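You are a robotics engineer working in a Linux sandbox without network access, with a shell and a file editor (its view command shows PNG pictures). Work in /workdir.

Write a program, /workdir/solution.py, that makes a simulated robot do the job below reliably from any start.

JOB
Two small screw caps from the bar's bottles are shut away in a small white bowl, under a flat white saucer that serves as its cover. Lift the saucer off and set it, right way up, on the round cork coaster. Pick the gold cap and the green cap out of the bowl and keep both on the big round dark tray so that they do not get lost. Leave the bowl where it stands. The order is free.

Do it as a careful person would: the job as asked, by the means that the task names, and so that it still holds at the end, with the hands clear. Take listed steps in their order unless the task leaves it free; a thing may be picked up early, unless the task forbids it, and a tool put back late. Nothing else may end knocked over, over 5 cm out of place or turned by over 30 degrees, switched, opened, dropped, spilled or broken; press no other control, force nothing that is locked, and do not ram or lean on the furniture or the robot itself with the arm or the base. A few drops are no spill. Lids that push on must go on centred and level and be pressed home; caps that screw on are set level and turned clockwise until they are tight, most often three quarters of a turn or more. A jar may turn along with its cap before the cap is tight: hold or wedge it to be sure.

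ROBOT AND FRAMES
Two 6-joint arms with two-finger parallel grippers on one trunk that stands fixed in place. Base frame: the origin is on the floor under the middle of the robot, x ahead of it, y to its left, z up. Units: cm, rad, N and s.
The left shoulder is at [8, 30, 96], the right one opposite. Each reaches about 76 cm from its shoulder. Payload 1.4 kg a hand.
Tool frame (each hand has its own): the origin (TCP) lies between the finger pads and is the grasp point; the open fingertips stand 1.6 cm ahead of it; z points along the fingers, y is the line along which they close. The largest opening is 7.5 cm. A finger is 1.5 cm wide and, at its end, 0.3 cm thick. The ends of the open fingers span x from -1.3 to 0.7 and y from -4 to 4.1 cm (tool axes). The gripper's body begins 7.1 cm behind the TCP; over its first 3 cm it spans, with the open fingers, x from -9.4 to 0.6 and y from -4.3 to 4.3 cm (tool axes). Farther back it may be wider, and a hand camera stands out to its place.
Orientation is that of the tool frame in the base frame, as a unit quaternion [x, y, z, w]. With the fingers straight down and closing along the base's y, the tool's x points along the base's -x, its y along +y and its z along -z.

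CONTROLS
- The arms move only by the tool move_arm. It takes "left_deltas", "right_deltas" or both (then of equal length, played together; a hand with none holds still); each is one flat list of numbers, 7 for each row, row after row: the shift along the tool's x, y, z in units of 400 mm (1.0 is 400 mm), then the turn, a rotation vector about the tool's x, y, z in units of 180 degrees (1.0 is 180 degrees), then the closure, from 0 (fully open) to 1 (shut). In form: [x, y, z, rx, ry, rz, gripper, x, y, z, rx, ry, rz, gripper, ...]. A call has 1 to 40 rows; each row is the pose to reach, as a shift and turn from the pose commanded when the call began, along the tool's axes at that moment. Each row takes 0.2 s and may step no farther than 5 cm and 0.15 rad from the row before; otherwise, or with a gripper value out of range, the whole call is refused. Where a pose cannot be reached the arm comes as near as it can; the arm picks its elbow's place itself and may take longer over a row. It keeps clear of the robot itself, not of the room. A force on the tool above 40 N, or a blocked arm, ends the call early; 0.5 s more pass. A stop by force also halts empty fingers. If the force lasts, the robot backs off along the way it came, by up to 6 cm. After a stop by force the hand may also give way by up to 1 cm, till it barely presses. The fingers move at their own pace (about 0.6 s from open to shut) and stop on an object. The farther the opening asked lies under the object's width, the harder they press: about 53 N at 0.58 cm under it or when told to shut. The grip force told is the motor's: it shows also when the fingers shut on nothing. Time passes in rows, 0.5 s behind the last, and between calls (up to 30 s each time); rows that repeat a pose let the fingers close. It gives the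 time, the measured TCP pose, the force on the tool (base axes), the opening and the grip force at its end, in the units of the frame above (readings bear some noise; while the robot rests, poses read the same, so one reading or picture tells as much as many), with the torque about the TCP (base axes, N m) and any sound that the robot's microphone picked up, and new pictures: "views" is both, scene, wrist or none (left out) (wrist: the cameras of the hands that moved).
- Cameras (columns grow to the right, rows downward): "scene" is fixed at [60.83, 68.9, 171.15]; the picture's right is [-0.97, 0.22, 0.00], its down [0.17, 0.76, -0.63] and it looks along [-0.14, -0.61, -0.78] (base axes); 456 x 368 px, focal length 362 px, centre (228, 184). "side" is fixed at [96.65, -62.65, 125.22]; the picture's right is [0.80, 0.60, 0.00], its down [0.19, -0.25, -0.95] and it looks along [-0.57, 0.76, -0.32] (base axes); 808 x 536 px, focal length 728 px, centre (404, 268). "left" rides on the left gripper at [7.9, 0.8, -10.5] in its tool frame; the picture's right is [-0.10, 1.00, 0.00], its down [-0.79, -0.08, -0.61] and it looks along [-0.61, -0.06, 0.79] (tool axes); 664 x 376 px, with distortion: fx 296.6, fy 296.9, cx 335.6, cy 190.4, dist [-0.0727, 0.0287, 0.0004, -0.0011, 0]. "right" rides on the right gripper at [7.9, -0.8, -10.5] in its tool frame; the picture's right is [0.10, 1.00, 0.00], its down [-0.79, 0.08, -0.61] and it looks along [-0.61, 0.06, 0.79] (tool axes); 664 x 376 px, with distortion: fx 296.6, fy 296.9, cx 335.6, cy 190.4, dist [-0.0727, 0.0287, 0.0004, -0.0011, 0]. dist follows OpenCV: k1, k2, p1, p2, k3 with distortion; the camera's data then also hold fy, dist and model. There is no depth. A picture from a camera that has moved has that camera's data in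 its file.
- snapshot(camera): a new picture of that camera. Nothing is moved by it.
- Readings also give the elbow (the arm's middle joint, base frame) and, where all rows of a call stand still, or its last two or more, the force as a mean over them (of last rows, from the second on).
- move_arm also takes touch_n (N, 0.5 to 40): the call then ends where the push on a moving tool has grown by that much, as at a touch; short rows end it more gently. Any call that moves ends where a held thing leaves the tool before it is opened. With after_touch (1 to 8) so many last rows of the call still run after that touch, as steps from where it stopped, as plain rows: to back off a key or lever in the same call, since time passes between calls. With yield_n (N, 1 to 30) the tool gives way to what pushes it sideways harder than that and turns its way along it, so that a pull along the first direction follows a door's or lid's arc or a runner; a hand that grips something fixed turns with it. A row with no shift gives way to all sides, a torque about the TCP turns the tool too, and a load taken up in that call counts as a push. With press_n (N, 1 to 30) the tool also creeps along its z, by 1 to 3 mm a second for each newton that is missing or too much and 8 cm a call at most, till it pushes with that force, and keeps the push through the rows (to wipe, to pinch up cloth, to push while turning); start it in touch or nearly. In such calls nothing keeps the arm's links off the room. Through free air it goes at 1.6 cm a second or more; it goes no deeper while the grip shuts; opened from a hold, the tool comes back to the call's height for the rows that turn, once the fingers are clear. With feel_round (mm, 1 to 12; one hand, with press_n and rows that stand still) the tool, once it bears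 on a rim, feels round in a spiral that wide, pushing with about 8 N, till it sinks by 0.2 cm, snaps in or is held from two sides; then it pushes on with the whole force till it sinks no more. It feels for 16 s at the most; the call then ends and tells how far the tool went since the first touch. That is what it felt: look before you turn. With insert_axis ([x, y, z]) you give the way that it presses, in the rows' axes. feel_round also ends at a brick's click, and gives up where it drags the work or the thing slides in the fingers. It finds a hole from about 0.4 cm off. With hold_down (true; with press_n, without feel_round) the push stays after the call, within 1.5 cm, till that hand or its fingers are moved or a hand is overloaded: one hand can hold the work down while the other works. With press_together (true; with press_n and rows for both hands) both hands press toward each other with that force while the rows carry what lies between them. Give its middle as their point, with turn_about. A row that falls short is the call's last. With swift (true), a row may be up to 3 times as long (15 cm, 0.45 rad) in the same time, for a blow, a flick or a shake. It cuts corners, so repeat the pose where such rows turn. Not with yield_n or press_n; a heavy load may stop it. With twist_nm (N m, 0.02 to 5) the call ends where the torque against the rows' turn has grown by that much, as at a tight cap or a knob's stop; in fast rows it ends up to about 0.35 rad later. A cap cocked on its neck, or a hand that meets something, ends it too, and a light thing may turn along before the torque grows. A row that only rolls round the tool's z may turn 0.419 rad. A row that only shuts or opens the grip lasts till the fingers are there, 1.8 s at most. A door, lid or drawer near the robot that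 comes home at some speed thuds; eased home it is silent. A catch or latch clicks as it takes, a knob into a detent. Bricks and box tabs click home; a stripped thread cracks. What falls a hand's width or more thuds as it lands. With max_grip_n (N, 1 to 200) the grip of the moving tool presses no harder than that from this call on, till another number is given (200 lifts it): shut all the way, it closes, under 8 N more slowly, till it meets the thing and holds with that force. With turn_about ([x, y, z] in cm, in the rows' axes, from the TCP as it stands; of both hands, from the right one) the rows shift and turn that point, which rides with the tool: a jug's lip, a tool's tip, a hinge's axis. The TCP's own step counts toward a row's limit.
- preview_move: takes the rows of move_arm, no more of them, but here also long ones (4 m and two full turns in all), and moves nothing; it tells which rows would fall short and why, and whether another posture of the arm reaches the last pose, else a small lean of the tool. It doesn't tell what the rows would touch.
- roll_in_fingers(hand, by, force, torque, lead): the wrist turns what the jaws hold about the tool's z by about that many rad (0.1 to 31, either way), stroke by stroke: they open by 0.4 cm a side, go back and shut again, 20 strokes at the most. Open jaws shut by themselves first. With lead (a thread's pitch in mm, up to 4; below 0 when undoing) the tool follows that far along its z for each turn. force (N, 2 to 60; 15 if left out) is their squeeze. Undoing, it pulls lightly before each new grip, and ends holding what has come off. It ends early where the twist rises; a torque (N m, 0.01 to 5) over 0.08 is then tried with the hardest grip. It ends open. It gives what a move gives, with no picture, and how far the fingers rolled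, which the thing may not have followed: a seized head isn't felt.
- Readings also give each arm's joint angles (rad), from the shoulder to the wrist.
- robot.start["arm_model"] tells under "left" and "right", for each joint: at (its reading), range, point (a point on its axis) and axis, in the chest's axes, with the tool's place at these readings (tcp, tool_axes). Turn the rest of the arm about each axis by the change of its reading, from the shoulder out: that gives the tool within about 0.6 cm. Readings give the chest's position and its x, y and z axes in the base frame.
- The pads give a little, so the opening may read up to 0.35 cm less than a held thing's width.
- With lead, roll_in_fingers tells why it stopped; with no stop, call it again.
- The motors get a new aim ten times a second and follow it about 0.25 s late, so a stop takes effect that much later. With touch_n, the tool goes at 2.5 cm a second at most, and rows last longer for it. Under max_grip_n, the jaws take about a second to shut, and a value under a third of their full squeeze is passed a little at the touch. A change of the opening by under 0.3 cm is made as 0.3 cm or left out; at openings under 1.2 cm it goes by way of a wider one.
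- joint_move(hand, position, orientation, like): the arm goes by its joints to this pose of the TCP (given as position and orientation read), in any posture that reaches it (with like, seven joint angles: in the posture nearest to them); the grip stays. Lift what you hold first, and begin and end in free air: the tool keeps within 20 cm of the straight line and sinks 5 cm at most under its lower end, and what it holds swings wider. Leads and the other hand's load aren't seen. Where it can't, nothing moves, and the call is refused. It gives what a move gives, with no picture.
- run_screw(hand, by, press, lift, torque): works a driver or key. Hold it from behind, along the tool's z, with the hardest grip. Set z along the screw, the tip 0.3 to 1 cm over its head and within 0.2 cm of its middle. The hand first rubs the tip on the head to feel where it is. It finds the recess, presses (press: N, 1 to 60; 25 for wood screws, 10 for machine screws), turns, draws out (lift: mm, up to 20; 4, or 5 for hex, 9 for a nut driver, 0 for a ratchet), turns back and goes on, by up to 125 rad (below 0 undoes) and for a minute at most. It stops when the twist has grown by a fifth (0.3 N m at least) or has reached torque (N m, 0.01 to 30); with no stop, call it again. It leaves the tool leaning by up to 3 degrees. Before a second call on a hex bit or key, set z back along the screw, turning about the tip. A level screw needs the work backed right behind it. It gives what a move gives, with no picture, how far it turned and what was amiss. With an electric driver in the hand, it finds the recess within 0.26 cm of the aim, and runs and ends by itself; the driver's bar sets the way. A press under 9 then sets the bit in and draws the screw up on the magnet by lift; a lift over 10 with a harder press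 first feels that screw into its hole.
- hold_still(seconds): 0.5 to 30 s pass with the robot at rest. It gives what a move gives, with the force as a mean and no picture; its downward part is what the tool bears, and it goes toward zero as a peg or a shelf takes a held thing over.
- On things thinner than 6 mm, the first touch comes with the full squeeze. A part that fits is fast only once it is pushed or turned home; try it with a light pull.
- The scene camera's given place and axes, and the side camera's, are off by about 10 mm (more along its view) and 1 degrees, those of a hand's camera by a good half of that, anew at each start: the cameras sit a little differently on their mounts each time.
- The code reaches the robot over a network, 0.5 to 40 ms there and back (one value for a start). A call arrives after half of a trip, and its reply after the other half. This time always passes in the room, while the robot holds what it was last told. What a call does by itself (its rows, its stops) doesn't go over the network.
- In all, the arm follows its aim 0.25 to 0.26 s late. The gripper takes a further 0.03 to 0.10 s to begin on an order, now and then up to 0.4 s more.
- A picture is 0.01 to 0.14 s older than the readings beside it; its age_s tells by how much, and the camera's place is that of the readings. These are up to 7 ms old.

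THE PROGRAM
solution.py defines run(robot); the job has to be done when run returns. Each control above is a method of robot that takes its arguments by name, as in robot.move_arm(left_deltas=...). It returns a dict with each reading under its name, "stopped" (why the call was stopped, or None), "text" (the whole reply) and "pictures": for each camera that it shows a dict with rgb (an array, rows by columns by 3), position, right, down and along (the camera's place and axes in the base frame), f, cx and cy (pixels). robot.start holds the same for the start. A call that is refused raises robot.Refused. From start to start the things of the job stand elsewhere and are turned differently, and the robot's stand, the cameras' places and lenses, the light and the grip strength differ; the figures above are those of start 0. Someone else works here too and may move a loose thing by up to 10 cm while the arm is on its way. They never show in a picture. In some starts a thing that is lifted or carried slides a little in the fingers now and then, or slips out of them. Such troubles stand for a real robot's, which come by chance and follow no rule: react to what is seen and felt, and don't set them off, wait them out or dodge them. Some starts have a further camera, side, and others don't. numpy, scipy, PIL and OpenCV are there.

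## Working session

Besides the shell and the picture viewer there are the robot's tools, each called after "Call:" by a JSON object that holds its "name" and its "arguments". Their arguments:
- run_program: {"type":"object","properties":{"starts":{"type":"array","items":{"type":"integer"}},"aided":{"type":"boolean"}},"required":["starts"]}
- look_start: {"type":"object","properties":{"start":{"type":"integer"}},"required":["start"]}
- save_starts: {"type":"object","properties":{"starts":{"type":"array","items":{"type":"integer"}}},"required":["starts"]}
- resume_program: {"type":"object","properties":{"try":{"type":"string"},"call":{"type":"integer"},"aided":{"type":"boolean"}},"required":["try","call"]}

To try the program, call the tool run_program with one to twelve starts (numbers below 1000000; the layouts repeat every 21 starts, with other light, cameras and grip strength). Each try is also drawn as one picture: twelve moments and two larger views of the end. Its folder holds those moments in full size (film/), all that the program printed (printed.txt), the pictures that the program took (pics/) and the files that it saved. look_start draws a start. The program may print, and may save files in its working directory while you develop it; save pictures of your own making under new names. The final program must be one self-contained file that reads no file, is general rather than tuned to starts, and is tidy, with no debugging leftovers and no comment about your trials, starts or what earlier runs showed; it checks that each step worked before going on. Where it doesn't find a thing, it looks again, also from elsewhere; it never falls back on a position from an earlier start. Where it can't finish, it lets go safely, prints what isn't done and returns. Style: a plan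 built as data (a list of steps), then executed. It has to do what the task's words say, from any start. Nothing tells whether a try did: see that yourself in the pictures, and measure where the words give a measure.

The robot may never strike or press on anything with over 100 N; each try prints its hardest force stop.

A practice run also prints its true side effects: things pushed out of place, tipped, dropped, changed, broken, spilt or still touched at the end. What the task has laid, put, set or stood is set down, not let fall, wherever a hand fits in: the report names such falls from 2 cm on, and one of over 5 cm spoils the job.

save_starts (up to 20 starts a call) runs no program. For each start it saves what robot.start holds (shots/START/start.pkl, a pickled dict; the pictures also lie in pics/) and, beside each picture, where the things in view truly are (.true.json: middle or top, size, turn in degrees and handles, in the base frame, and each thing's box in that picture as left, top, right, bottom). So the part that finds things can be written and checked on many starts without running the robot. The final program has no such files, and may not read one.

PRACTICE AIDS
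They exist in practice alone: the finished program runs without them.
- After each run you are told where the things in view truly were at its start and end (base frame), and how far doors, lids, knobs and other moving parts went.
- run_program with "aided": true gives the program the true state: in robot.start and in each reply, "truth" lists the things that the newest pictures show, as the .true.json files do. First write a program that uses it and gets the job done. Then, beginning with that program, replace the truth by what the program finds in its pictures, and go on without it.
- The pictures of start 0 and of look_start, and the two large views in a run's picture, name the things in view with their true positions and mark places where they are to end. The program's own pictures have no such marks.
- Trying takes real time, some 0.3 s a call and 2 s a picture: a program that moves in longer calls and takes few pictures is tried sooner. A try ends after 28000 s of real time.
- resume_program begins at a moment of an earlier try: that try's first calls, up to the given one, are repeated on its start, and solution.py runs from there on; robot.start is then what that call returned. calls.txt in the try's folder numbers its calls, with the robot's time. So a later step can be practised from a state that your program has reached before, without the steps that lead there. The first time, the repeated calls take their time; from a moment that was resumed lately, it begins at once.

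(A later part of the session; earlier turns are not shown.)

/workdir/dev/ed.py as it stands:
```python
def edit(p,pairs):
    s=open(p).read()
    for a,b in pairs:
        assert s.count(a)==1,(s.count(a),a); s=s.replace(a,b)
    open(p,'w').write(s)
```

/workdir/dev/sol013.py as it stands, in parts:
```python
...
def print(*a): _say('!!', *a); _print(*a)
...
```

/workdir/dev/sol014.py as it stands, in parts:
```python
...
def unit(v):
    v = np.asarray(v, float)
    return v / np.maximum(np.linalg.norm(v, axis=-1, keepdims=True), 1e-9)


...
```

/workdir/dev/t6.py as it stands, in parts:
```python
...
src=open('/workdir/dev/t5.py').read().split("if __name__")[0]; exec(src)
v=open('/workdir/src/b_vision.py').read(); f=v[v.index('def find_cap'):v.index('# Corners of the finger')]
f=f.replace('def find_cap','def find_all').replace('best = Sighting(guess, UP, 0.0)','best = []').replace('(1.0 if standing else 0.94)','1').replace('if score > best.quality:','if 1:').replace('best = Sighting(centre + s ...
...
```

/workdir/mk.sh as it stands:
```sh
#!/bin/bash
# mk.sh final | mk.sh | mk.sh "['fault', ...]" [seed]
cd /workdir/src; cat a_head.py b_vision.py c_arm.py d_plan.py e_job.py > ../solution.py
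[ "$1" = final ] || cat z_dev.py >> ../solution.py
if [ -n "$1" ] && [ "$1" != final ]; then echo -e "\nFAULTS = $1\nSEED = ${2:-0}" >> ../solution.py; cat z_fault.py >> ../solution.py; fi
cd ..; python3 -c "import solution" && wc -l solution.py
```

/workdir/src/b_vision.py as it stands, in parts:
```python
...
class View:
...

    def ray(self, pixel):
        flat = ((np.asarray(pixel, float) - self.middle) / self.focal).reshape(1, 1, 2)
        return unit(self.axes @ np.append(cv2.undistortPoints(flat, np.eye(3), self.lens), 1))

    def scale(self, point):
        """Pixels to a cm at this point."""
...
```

View /workdir/runs/014_start114/film.png

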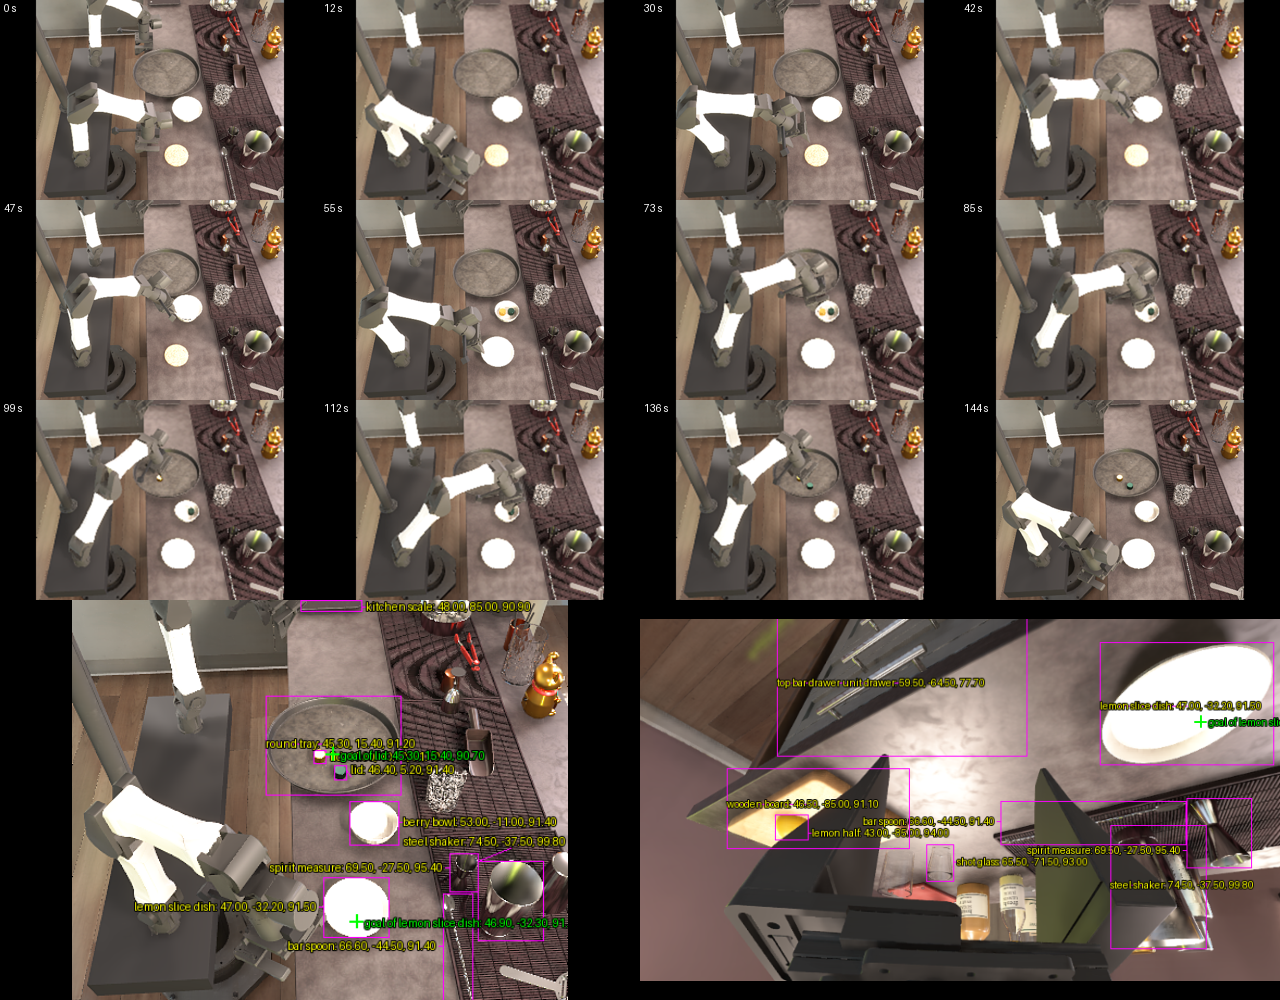

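```bash
cd /workdir && cat > /tmp/e.py <<'EOF'
exec(open('dev/ed.py').read())
edit('src/b_vision.py', [
('''    def ray(self, pixel):
        flat = ((np.asarray(pixel, float) - self.middle) / self.focal).reshape(1, 1, 2)
        return unit(self.axes @ np.append(cv2.undistortPoints(flat, np.eye(3), self.lens), 1))

''', ''''''),
])
EOF
python3 /tmp/e.py; grep -n "\.ray" src/*.py; cat src/z_fault.py; cat dev/sum.py
```

```text
# ======== development: faults of my own making, to exercise the recovery code
_run2 = run; _JOB = []
def run(robot):
    rng = np.random.default_rng(int(abs(np.asarray(robot.start['pictures']['scene']['rgb'], float).sum())) + SEED)
    faults = FAULTS[rng.integers(len(FAULTS))].split('+'); done = set(); _print('FAULT', faults)
    def once(k):
        if k in faults and k not in done: done.add(k); return True
    def shift(job, name, ok, lo=4):
        for _ in range(999):
            d = rng.uniform(lo, 10) * heading(np.float64(rng.uniform(0, 6.28)))
            if ok(job.things[name].centre + d): break
        _print('shift', name, d); _say('FAULT shift', name, d); return d
    J = {k: getattr(Job, k) for k in dir(Job) if not k.startswith('__') or k == '__init__'}
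    def init(s, r):
        J['__init__'](s, r); _JOB.append(s)
        if 'noside' in faults: s.cameras = ['scene']
        if 'nofixed' in faults: s.cameras = []
    def mark(s):
        J['mark_coaster'](s)
        if once('coaster') or once('coaster_late') or once('coaster_after'):
            b = s.things['bowl'].centre; c = s.things['coaster']
            d = shift(s, 'coaster', lambda p: apart(p, b) > 13 and b[0] - 13 < p[0] < b[0] + 4.5 and p[1] > b[1] - 32, 3)
            s.things['coaster'] = c._replace(centre=c.centre + d)
    def moved(s):
        if 'coaster_late' in faults and 'late' not in done:
            if apart(s.things['saucer'].centre, s.things['coaster'].centre) > 1: return None
            done.add('late')
        if 'coaster_after' in faults and any(h.holds for h in s.hands) and 'released' not in done: return None
        return J['moved_coaster'](s)
    def follow(s, view):
        if 'coaster_after' in faults and 'released' not in done: return
        J['follow_coaster'](s, view)
    Job.follow_coaster = follow
    def lift(s, h, yaw, roll):
        J['lift_saucer'](s, h, yaw, roll)
        if once('back_saucer'):
            q, Q = h.pose(); h.move(q - [0, 8, 0], Q); raise Setback('emulated stop')
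    Job.lift_saucer = lift
    def release(s, h): done.add('released'); J['release'](s, h)
    def pinch(s, h, roll):
        if once('bowl'):
            b = s.things['bowl'].centre; d = shift(s, 'saucer', lambda p: p[0] < b[0] + 4); t = s.things['saucer']; s.note('saucer', t._replace(centre=t.centre + d))
        return J['pinch_saucer'](s, h, roll)
    def pick(s, h, name, ch):
        if once('bowl2'):
            b = s.things['bowl']; d = shift(s, 'bowl', lambda p: p[0] < b.centre[0] + 3); s.note('bowl', b._replace(centre=b.centre + d))
        return J['pick_cap'](s, h, name, ch)
    def carry(s, h, name, tilt):
        if once('tray'):
            t = s.things['tray']; d = shift(s, 'tray', lambda p: p[0] < t.centre[0] + 3); s.note('tray', t._replace(centre=t.centre + d))
        return J['carry_cap'](s, h, name, tilt)
    def drop(s, h, name, tilt):
        sp, ch = J['plan_drop'](s, h, name, tilt)
        if 'relay' in faults and h.name == 'right':
            b, t = s.things['bowl'].centre, s.things['tray'].centre; sp = (b + 13 * heading(bearing(t - b)))[None]
            if apart(sp[0], t) < 21: sp = b + np.array([[-8., 8, 0]])
            sp[:, 2] = s.level(sp); return choose_drop(h, sp, np.array([-25.]), tilt, s.others(name))
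        return sp, ch
    Job.__init__, Job.mark_coaster, Job.moved_coaster, Job.release, Job.pinch_saucer, Job.pick_cap, Job.carry_cap, Job.plan_drop = init, mark, moved, release, pinch, pick, carry, drop
    mv = Hand.move
    def move(h, p, R, *a, **k):
        q, Q = h.pose()
        if h.holds and apart(p, q) > 6 and once('slipsaucer' if h.holds.name == 'saucer' else 'slipcap'):
            t = rng.uniform(0, 1) if h.holds.name == 'saucer' else rng.uniform(.05, .5); _print('slip at', round(t, 2))
            mv(h, q + t * (p - q), Q @ turn(t * turn_vector(Q.T @ R)), *a, **k)
            o = h.closure; h.grip(3.0 if h.holds.name == 'saucer' else 4.5, 200)
            if h.holds.name == 'saucer': q, Q = h.pose(); mv(h, q - 2 * Q[:, 2] + .5 * UP, Q, learn=0.)
            h.grip(0., 15); raise Setback('emulated slip')
        if h.holds and h.holds.name != 'saucer' and apart(p, q) > 6:
            if once('back_cap'):
                mv(h, (p + q) / 2, Q); raise Setback('emulated stop')
            if once('tipcap'):
                yaw = bearing(Q[:, 2]); tilt = np.arccos(-Q[2, 2]); j = _JOB[0]; b = j.things['bowl'].centre
                to = np.r_[b[:2] + rng.choice([1, 0]) * np.array([-10, -2.]), 98.5]
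                mv(h, np.r_[q[:2], 99.5], Q); A = frame(yaw, 1.1) @ turn([0, 0, 1.3])
                mv(h, to + UP, A); mv(h, np.r_[to[:2], 95.3 if apart(to, b) < 1 else 93.8], A, pace=1.)
                _print('tip', np.degrees(np.arccos((A @ h.holds.axis)[2])), to)
                h.grip(4.5, 200); mv(h, to + 2 * UP, A); mv(h, to + 2 * UP, Q); h.grip(0., 15); raise Setback('emulated slip')
        return mv(h, p, R, *a, **k)
    Hand.move = move
    _run2(robot)
import sys,pickle,glob,numpy as np
# one line per run: the end state from the truth in the log (aided runs)
for d in sorted(glob.glob(f'/workdir/runs/{sys.argv[1]}')):
    try: L=pickle.load(open(d+'/log.pkl','rb'))
    except Exception as e: print(d,e); continue
    T={};T0={}
    for l in L:
        tr=l[3].get('truth') or []
        c=[t for t in tr if t['name']=='lid']
        if len(c)==2: T['caps']=c
        for t in tr: T[t['name']]=t; T0.setdefault(t['name'],t)
    xy=lambda t:np.array(t['centre'][:2]); n=np.linalg.norm
    print(d[14:],'saucer off %.1f tilt %d z %.1f'%(n(xy(T['lemon slice dish'])-xy(T['spare coaster'])),T['lemon slice dish']['tilt'],T['lemon slice dish']['centre'][2]),
      '| caps',[(round(float(n(xy(c)-xy(T['round tray']))),1),c['centre'][2],c['tilt']) for c in T.get('caps',[])],
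      '| moved',{k[:12]:round(float(n(xy(T[k])-xy(T0[k]))),1) for k in T0 if k not in('lid','lemon slice dish','lemon half') and n(xy(T[k])-xy(T0[k]))>.15})
```

```bash
cd /workdir && ./mk.sh "['tipcap','tipcap','slipcap','slipcap','slipsaucer','slipsaucer+noside','bowl','coaster+noside']" 5 && cp solution.py dev/sol015.py
```

```text
1507 solution.py
```

Call:
{"name": "run_program", "arguments": {"starts": [43,3,5,77,78,79,80,81,82,83,84,85], "aided": true}}

```text
start 43: the program ran to its end; ended at 228 s after 104 calls; force stops 0; side effects: none; picture: runs/015_start43/film.png
truly, at the start (base frame, cm): lemon slice dish middle [53.0, -1.0, 93.8], turned 90.0 degrees; spare coaster middle [48.1, -21.6, 90.3], turned -72.0 degrees; round tray middle [45.4, 33.2, 91.2], turned -5.0 degrees; bar spoon middle [66.6, -34.5, 91.4], turned 91.0 degrees; berry bowl middle [53.0, -1.0, 91.4], turned 90.0 degrees; lemon half middle [49.0, -66.5, 94.0], turned -170.0 degrees; spirit measure middle [69.5, -17.5, 95.4], turned 90.0 degrees; steel shaker middle [74.5, -27.5, 99.8], turned 90.0 degrees
truly, at the end (base frame, cm): lemon slice dish middle [48.6, -21.9, 91.5], turned 72.0 degrees; spare coaster middle [48.7, -21.7, 90.3], turned -71.0 degrees; lid middle [45.7, 33.2, 91.4], turned -22.0 degrees; round tray middle [45.4, 33.2, 91.2], turned -5.0 degrees; lid middle [51.4, 33.6, 91.4], turned 94.0 degrees; lemon half middle [49.0, -66.5, 94.0], turned -170.0 degrees; lemon half middle [43.0, -75.0, 94.0], turned 140.0 degrees; wooden board middle [46.5, -75.0, 91.1], turned 93.0 degrees; shot glass middle [65.5, -61.5, 93.0], turned 90.0 degrees; top bar drawer unit drawer middle [59.5, -54.5, 77.7], slid to 0.0 (shut 0.0,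 open 47.5); bar spoon middle [66.6, -34.5, 91.4], turned 91.0 degrees; lemon half middle [50.0, -83.5, 94.0], turned 90.0 degrees; juice beaker middle [64.0, -71.0, 94.3], turned 90.0 degrees
truly, parts that move: top bar drawer unit drawer slides from 0 (shut) to 475 (open) mm: 0 at the start, 0 to 0 on the way, 0 at the end
FAULT ['tipcap']
tip 58.96304135261126 [42.87 -4.08 98.5 ]
While trying to put one cap on the tray: emulated slip
t 228.1 calls 104 ['!!MOVED spare coaster [48.1, -21.6, 90.3] [48.7, -21.7, 90.3] t 51.5']

start 3: the simulator could not run this start; take another

start 5: the simulator could not run this start; take another

start 77: the program ran to its end; ended at 179 s after 81 calls; force stops 0; side effects: none; picture: runs/015_start77/film.png
truly, at the start (base frame, cm): lemon slice dish middle [58.0, -6.0, 93.8], turned 90.0 degrees; spare coaster middle [46.9, -27.6, 90.3], turned -66.0 degrees; round tray middle [50.0, 30.8, 91.2], turned -1.0 degrees; berry bowl middle [58.0, -6.0, 91.4], turned 90.0 degrees; bar spoon middle [71.6, -39.5, 91.4], turned 91.0 degrees; spirit measure middle [74.5, -22.5, 95.4], turned 90.0 degrees
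truly, at the end (base frame, cm): lemon slice dish middle [47.1, -27.7, 91.5], turned 69.0 degrees; spare coaster middle [47.3, -27.8, 90.3], turned -66.0 degrees; lid middle [50.9, 30.4, 91.4], turned 118.0 degrees; round tray middle [50.0, 30.8, 91.2], turned -1.0 degrees; lid middle [57.3, 31.2, 91.4], turned 120.0 degrees; lemon half middle [54.0, -71.5, 94.0], turned -170.0 degrees; lemon half middle [48.0, -80.0, 94.0], turned 140.0 degrees; wooden board middle [51.5, -80.0, 91.1], turned 93.0 degrees; bar spoon middle [71.6, -39.5, 91.4], turned 91.0 degrees
FAULT ['coaster', 'noside']
shift coaster [2.17 6.49 0.  ]
t 178.6 calls 81 ['!!MOVED spare coaster [46.9, -27.6, 90.3] [47.3, -27.8, 90.3] t 46.8']

start 78: the program ran to its end; ended at 200 s after 103 calls; force stops 0; side effects: none; picture: runs/015_start78/film.png
truly, at the start (base frame, cm): lemon slice dish middle [58.0, -6.0, 93.8], turned 90.0 degrees; spare coaster middle [54.2, -30.5, 90.3], turned 8.0 degrees; round tray middle [50.3, 16.0, 91.2], turned -178.0 degrees; berry bowl middle [58.0, -6.0, 91.4], turned 90.0 degrees; right glass cupboard door middle [44.7, 44.6, 51.0], turned to 0.0 degrees (shut 0.0, open 108.0); bar spoon middle [71.6, -39.5, 91.4], turned 91.0 degrees
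truly, at the end (base frame, cm): lemon slice dish middle [54.4, -30.3, 91.5], turned 66.0 degrees; spare coaster middle [54.5, -30.7, 90.3], turned 8.0 degrees; lid middle [45.4, 10.7, 91.4], turned 135.0 degrees; round tray middle [50.3, 16.0, 91.2], turned -178.0 degrees; lid middle [49.8, 17.6, 91.4], turned 49.0 degrees; lemon half middle [54.0, -71.5, 94.0], turned -170.0 degrees; wooden board middle [51.5, -80.0, 91.1], turned 93.0 degrees; kitchen scale tare button middle [44.4, 84.5, 91.9], slid to -0.0 (shut 0.0, open 0.2)
truly, parts that move: right glass cupboard door turns from 0 (shut) to 108 (open) degrees: 0 at the start, 0 to 0 on the way, 0 at the end; kitchen scale tare button slides from 0 (shut) to 2 (open) mm: -0 at the start, -0 to -0 on the way, -0 at the end; top bar drawer unit drawer slides from 0 (shut) to 475 (open) mm: 0 at the start, 0 to 0 on the way, 0 at the end
FAULT ['tipcap']
tip 60.2317710366055 [48.47 -8.58 98.5 ]
While trying to put one cap on the tray: emulated slip
t 200.5 calls 103 []

start 79: the program ran to its end; ended at 194 s after 95 calls; force stops 0; side effects: none; picture: runs/015_start79/film.png
truly, at the start (base frame, cm): lemon slice dish middle [53.0, -11.0, 93.8], turned 90.0 degrees; spare coaster middle [56.9, -34.0, 90.3], turned -92.0 degrees; round tray middle [45.1, 18.4, 91.2], turned 89.0 degrees; berry bowl middle [53.0, -11.0, 91.4], turned 90.0 degrees; spirit measure middle [69.5, -27.5, 95.4], turned 90.0 degrees; bar spoon middle [66.6, -44.5, 91.4], turned 91.0 degrees; cut rocks glass middle [70.0, -5.0, 95.8], turned 80.0 degrees
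truly, at the end (base frame, cm): lemon slice dish middle [57.2, -33.9, 91.5], turned 63.0 degrees; spare coaster middle [57.3, -34.2, 90.3], turned -91.0 degrees; lid middle [44.0, 18.8, 91.4], turned 126.0 degrees; round tray middle [45.1, 18.1, 91.2], turned 89.0 degrees; lid middle [41.0, 9.4, 91.4], turned 133.0 degrees; lemon half middle [49.0, -76.5, 94.0], turned -170.0 degrees; bar spoon middle [66.6, -44.5, 91.4], turned 91.0 degrees; lemon half middle [43.0, -85.0, 94.0], turned 140.0 degrees; wooden board middle [46.5, -85.0, 91.1], turned 93.0 degrees; top bar drawer unit drawer middle [59.5, -64.5, 77.7], slid to 0.0 (shut 0.0, open 47.5); kitchen scale middle [48.0, 85.0, 90.9], turned -90.0 degrees; shot glass middle [65.5, -71.5, 93.0], turned 90.0 degrees; berry bowl middle [53.0, -11.0, 91.4], turned 90.0 degrees; spirit measure middle [69.5, -27.5, 95.4], turned 90.0 degrees
truly, parts that move: top bar drawer unit drawer slides from 0 (shut) to 475 (open) mm: 0 at the start, 0 to 0 on the way, 0 at the end; kitchen scale tare button slides from 0 (shut) to 2 (open) mm: -0 at the start, -0 to -0 on the way, -0 at the end
FAULT ['slipcap']
slip at 0.28
While trying to put one cap on the tray: emulated slip
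t 194.4 calls 95 ['!!MOVED spare coaster [56.9, -34.0, 90.3] [57.3, -34.2, 90.3] t 54.3']

start 80: the program ran to its end; ended at 192 s after 111 calls; force stops 0; side effects: none; picture: runs/015_start80/film.png
truly, at the start (base frame, cm): lemon slice dish middle [58.0, -6.0, 93.8], turned 90.0 degrees; spare coaster middle [56.1, -28.2, 90.3], turned -33.0 degrees; round tray middle [50.9, 22.8, 91.2], turned -95.0 degrees; berry bowl middle [58.0, -6.0, 91.4], turned 90.0 degrees; right glass cupboard door middle [44.7, 44.6, 51.0], turned to 0.0 degrees (shut 0.0, open 108.0); bar spoon middle [71.6, -39.5, 91.4], turned 91.0 degrees; spirit measure middle [74.5, -22.5, 95.4], turned 90.0 degrees
truly, at the end (base frame, cm): lemon slice dish middle [56.4, -28.3, 91.5], turned 66.0 degrees; spare coaster middle [56.5, -28.3, 90.3], turned -33.0 degrees; lid middle [50.9, 22.2, 91.4], turned 95.0 degrees; round tray middle [50.9, 22.8, 91.2], turned -95.0 degrees; lid middle [44.9, 16.8, 91.4], turned 140.0 degrees; lemon half middle [54.0, -71.5, 94.0], turned -170.0 degrees; lemon half middle [48.0, -80.0, 94.0], turned 140.0 degrees; wooden board middle [51.5, -80.0, 91.1], turned 93.0 degrees; bar spoon middle [71.6, -39.5, 91.4], turned 91.0 degrees
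truly, parts that move: right glass cupboard door turns from 0 (shut) to 108 (open) degrees: 0 at the start, 0 to 0 on the way, 0 at the end; top bar drawer unit drawer slides from 0 (shut) to 475 (open) mm: 0 at the start, 0 to 0 on the way, 0 at the end
FAULT ['slipsaucer']
slip at 0.66
While trying to set the saucer on the coaster: emulated slip
t 192.4 calls 111 ['!!MOVED spare coaster [56.1, -28.2, 90.3] [56.5, -28.3, 90.3] t 90.1']

start 81: the program ran to its end; ended at 146 s after 73 calls; force stops 0; side effects: none; picture: runs/015_start81/film.png
truly, at the start (base frame, cm): lemon slice dish middle [48.0, -6.0, 93.8], turned 90.0 degrees; spare coaster middle [42.2, -24.9, 90.3], turned -44.0 degrees; round tray middle [41.9, 17.6, 91.2], turned 104.0 degrees; berry bowl middle [48.0, -6.0, 91.4], turned 90.0 degrees; bar spoon middle [61.6, -39.5, 91.4], turned 91.0 degrees; spirit measure middle [64.5, -22.5, 95.4], turned 90.0 degrees; steel shaker middle [69.5, -32.5, 99.8], turned 90.0 degrees
truly, at the end (base frame, cm): lemon slice dish middle [42.8, -25.1, 91.5], turned 70.0 degrees; spare coaster middle [42.8, -25.0, 90.3], turned -44.0 degrees; lid middle [38.9, 12.4, 91.4], turned 136.0 degrees; round tray middle [41.9, 17.6, 91.2], turned 104.0 degrees; lid middle [41.3, 20.3, 91.4], turned 75.0 degrees; bar spoon middle [61.6, -39.5, 91.4], turned 91.0 degrees; lemon half middle [38.0, -80.0, 94.0], turned 140.0 degrees; wooden board middle [41.5, -80.0, 91.1], turned 93.0 degrees; shot glass middle [60.5, -66.5, 93.0], turned 90.0 degrees; top bar drawer unit drawer middle [54.5, -59.5, 77.7], slid to 0.0 (shut 0.0, open 47.5); steel shaker middle [69.5, -32.5, 99.8], turned 90.0 degrees; juice beaker middle [59.0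, -76.0, 94.3], turned 90.0 degrees; spirit measure middle [64.5, -22.5, 95.4], turned 90.0 degrees
truly, parts that move: top bar drawer unit drawer slides from 0 (shut) to 475 (open) mm: 0 at the start, 0 to 0 on the way, 0 at the end
FAULT ['coaster', 'noside']
shift coaster [-4.57  3.48  0.  ]
t 145.8 calls 73 ['!!MOVED spare coaster [42.2, -24.9, 90.3] [42.8, -25.0, 90.3] t 44.7']

start 82: the program ran to its end; ended at 154 s after 88 calls; force stops 0; side effects: none; picture: runs/015_start82/film.png
truly, at the start (base frame, cm): lemon slice dish middle [58.0, -6.0, 93.8], turned 90.0 degrees; spare coaster middle [59.8, -35.7, 90.3], turned -26.0 degrees; round tray middle [51.0, 19.0, 91.2], turned 7.0 degrees; berry bowl middle [58.0, -6.0, 91.4], turned 90.0 degrees; right glass cupboard door middle [44.7, 44.6, 51.0], turned to 0.0 degrees (shut 0.0, open 108.0); bar spoon middle [71.6, -39.5, 91.4], turned 91.0 degrees; spirit measure middle [74.5, -22.5, 95.4], turned 90.0 degrees
truly, at the end (base frame, cm): lemon slice dish middle [60.1, -35.4, 91.5], turned 61.0 degrees; spare coaster middle [60.1, -35.9, 90.3], turned -26.0 degrees; lid middle [46.2, 10.9, 91.4], turned 135.0 degrees; round tray middle [51.0, 19.0, 91.2], turned 7.0 degrees; lid middle [52.1, 5.5, 91.4], turned -114.0 degrees; lemon half middle [54.0, -71.5, 94.0], turned -170.0 degrees; lemon half middle [48.0, -80.0, 94.0], turned 140.0 degrees; wooden board middle [51.5, -80.0, 91.1], turned 93.0 degrees; bar spoon middle [71.6, -39.5, 91.4], turned 91.0 degrees
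truly, parts that move: right glass cupboard door turns from 0 (shut) to 108 (open) degrees: 0 at the start, 0 to 0 on the way, 0 at the end; top bar drawer unit drawer slides from 0 (shut) to 475 (open) mm: 0 at the start, 0 to 0 on the way, 0 at the end; kitchen scale tare button slides from 0 (shut) to 2 (open) mm: -0 at the start, -0 to -0 on the way, -0 at the end
FAULT ['slipcap']
slip at 0.5
While trying to put one cap on the tray: emulated slip
t 154.4 calls 88 ['!!MOVED spare coaster [59.8, -35.7, 90.3] [60.1, -35.9, 90.3] t 61.3']

start 83: the program ran to its end; ended at 182 s after 100 calls; force stops 0; side effects: none; picture: runs/015_start83/film.png
truly, at the start (base frame, cm): lemon slice dish middle [53.0, -11.0, 93.8], turned 90.0 degrees; spare coaster middle [44.0, -36.9, 90.3], turned 21.0 degrees; round tray middle [44.8, 15.4, 91.2], turned -1.0 degrees; berry bowl middle [53.0, -11.0, 91.4], turned 90.0 degrees; right glass cupboard door middle [39.7, 39.6, 51.0], turned to 0.0 degrees (shut 0.0, open 108.0); spirit measure middle [69.5, -27.5, 95.4], turned 90.0 degrees; bar spoon middle [66.6, -44.5, 91.4], turned 91.0 degrees; cut rocks glass middle [70.0, -5.0, 95.8], turned 80.0 degrees
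truly, at the end (base frame, cm): lemon slice dish middle [44.2, -36.9, 91.5], turned 63.0 degrees; spare coaster middle [44.5, -37.1, 90.3], turned 22.0 degrees; lid middle [39.4, 9.8, 91.4], turned 127.0 degrees; round tray middle [44.8, 15.4, 91.2], turned -1.0 degrees; lid middle [44.4, 13.0, 91.4], turned 130.0 degrees; lemon half middle [49.0, -76.5, 94.0], turned -170.0 degrees; bar spoon middle [66.6, -44.5, 91.4], turned 91.0 degrees; lemon half middle [43.0, -85.0, 94.0], turned 140.0 degrees; wooden board middle [46.5, -85.0, 91.1], turned 93.0 degrees; top bar drawer unit drawer middle [59.5, -64.5, 77.7], slid to 0.0 (shut 0.0, open 47.5); kitchen scale middle [48.0, 85.0, 90.9], turned -90.0 degrees; shot glass middle [65.5, -71.5, 93.0], turned 90.0 degrees
truly, parts that move: right glass cupboard door turns from 0 (shut) to 108 (open) degrees: 0 at the start, 0 to 0 on the way, 0 at the end; top bar drawer unit drawer slides from 0 (shut) to 475 (open) mm: 0 at the start, 0 to 0 on the way, 0 at the end; kitchen scale tare button slides from 0 (shut) to 2 (open) mm: -0 at the start, -0 to -0 on the way, -0 at the end
FAULT ['slipsaucer', 'noside']
slip at 0.13
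While trying to set the saucer on the coaster: emulated slip
t 182.3 calls 100 ['!!MOVED spare coaster [44.0, -36.9, 90.3] [44.5, -37.1, 90.3] t 91.3']

start 84: the program ran to its end; ended at 196 s after 102 calls; force stops 0; side effects: none; picture: runs/015_start84/film.png
truly, at the start (base frame, cm): lemon slice dish middle [63.0, 4.0, 93.8], turned 90.0 degrees; spare coaster middle [53.5, -24.4, 90.3], turned 94.0 degrees; round tray middle [54.7, 33.2, 91.2], turned -180.0 degrees; bar spoon middle [76.6, -29.5, 91.4], turned 91.0 degrees; top bar drawer unit drawer middle [69.5, -49.5, 77.7], slid to 0.0 (shut 0.0, open 47.5); lemon half middle [59.0, -61.5, 94.0], turned -170.0 degrees; berry bowl middle [63.0, 4.0, 91.4], turned 90.0 degrees; lemon half middle [53.0, -70.0, 94.0], turned 140.0 degrees; wooden board middle [56.5, -70.0, 91.1], turned 93.0 degrees; second bar drawer unit drawer middle [69.5, -49.5, 63.4], slid to 0.0 (shut 0.0, open 47.5); spirit measure middle [79.5, -12.5, 95.4], turned 90.0 degrees; shot glass middle [75.5, -56.5, 93.0], turned 90.0 degrees
truly, at the end (base frame, cm): lemon slice dish middle [53.7, -24.6, 91.5], turned 69.0 degrees; spare coaster middle [53.9, -24.5, 90.3], turned 95.0 degrees; lid middle [52.3, 34.5, 91.4], turned 117.0 degrees; round tray middle [54.7, 33.3, 91.2], turned -180.0 degrees; lid middle [58.9, 34.0, 91.4], turned 94.0 degrees; lemon half middle [59.0, -61.5, 94.0], turned -170.0 degrees; lemon half middle [53.0, -70.0, 94.0], turned 140.0 degrees; wooden board middle [56.5, -70.0, 91.1], turned 93.0 degrees; lemon half middle [60.0, -78.5, 94.0], turned 90.0 degrees
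truly, parts that move: top bar drawer unit drawer slides from 0 (shut) to 475 (open) mm: 0 at the start, 0 to 0 on the way, 0 at the end; second bar drawer unit drawer slides from 0 (shut) to 475 (open) mm: 0 at the start, 0 to 0 on the way, 0 at the end
FAULT ['slipsaucer', 'noside']
slip at 0.76
While trying to set the saucer on the coaster: emulated slip
t 195.8 calls 102 ['!!MOVED spare coaster [53.5, -24.4, 90.3] [53.9, -24.5, 90.3] t 86.8']

start 85: the program ran to its end; ended at 225 s after 100 calls; force stops 0; side effects: none; picture: runs/015_start85/film.png
truly, at the start (base frame, cm): lemon slice dish middle [53.0, -1.0, 93.8], turned 90.0 degrees; spare coaster middle [48.1, -21.6, 90.3], turned -72.0 degrees; round tray middle [45.4, 33.2, 91.2], turned -5.0 degrees; bar spoon middle [66.6, -34.5, 91.4], turned 91.0 degrees; berry bowl middle [53.0, -1.0, 91.4], turned 90.0 degrees; spirit measure middle [69.5, -17.5, 95.4], turned 90.0 degrees; lemon half middle [49.0, -66.5, 94.0], turned -170.0 degrees; steel shaker middle [74.5, -27.5, 99.8], turned 90.0 degrees
truly, at the end (base frame, cm): lemon slice dish middle [48.7, -22.0, 91.5], turned 72.0 degrees; spare coaster middle [48.6, -21.7, 90.3], turned -71.0 degrees; lid middle [45.3, 33.7, 91.4], turned 44.0 degrees; round tray middle [45.4, 33.2, 91.2], turned -5.0 degrees; lid middle [50.8, 33.4, 91.4], turned 100.0 degrees; lemon half middle [49.0, -66.5, 94.0], turned -170.0 degrees; lemon half middle [43.0, -75.0, 94.0], turned 140.0 degrees; wooden board middle [46.5, -75.0, 91.1], turned 93.0 degrees; shot glass middle [65.5, -61.5, 93.0], turned 90.0 degrees; top bar drawer unit drawer middle [59.5, -54.5, 77.7], slid to 0.0 (shut 0.0, open 47.5); bar spoon middle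 [66.6, -34.5, 91.4], turned 91.0 degrees; juice beaker middle [64.0, -71.0, 94.3], turned 90.0 degrees
truly, parts that move: top bar drawer unit drawer slides from 0 (shut) to 475 (open) mm: 0 at the start, 0 to 0 on the way, 0 at the end; right glass cupboard door turns from 0 (shut) to 108 (open) degrees: 0 at the start, 0 to 0 on the way, 0 at the end
FAULT ['tipcap']
tip 59.0253998890515 [42.88 -4.11 98.5 ]
While trying to put one cap on the tray: emulated slip
t 224.6 calls 100 ['!!MOVED spare coaster [48.1, -21.6, 90.3] [48.6, -21.7, 90.3] t 51.4']
```

```bash
cd /workdir && ./mk.sh final && cp solution.py dev/sol016.py && md5sum solution.py && python3 -c "
for s in [119,120,121,122,123,124,125,2100,2101,2102,2104,2106]: print(s,s%21,end='; ')"
```

```text
1362 solution.py
efb3457920dc46291f208719b36117cb  solution.py
119 14; 120 15; 121 16; 122 17; 123 18; 124 19; 125 20; 2100 0; 2101 1; 2102 2; 2104 4; 2106 6; 
```

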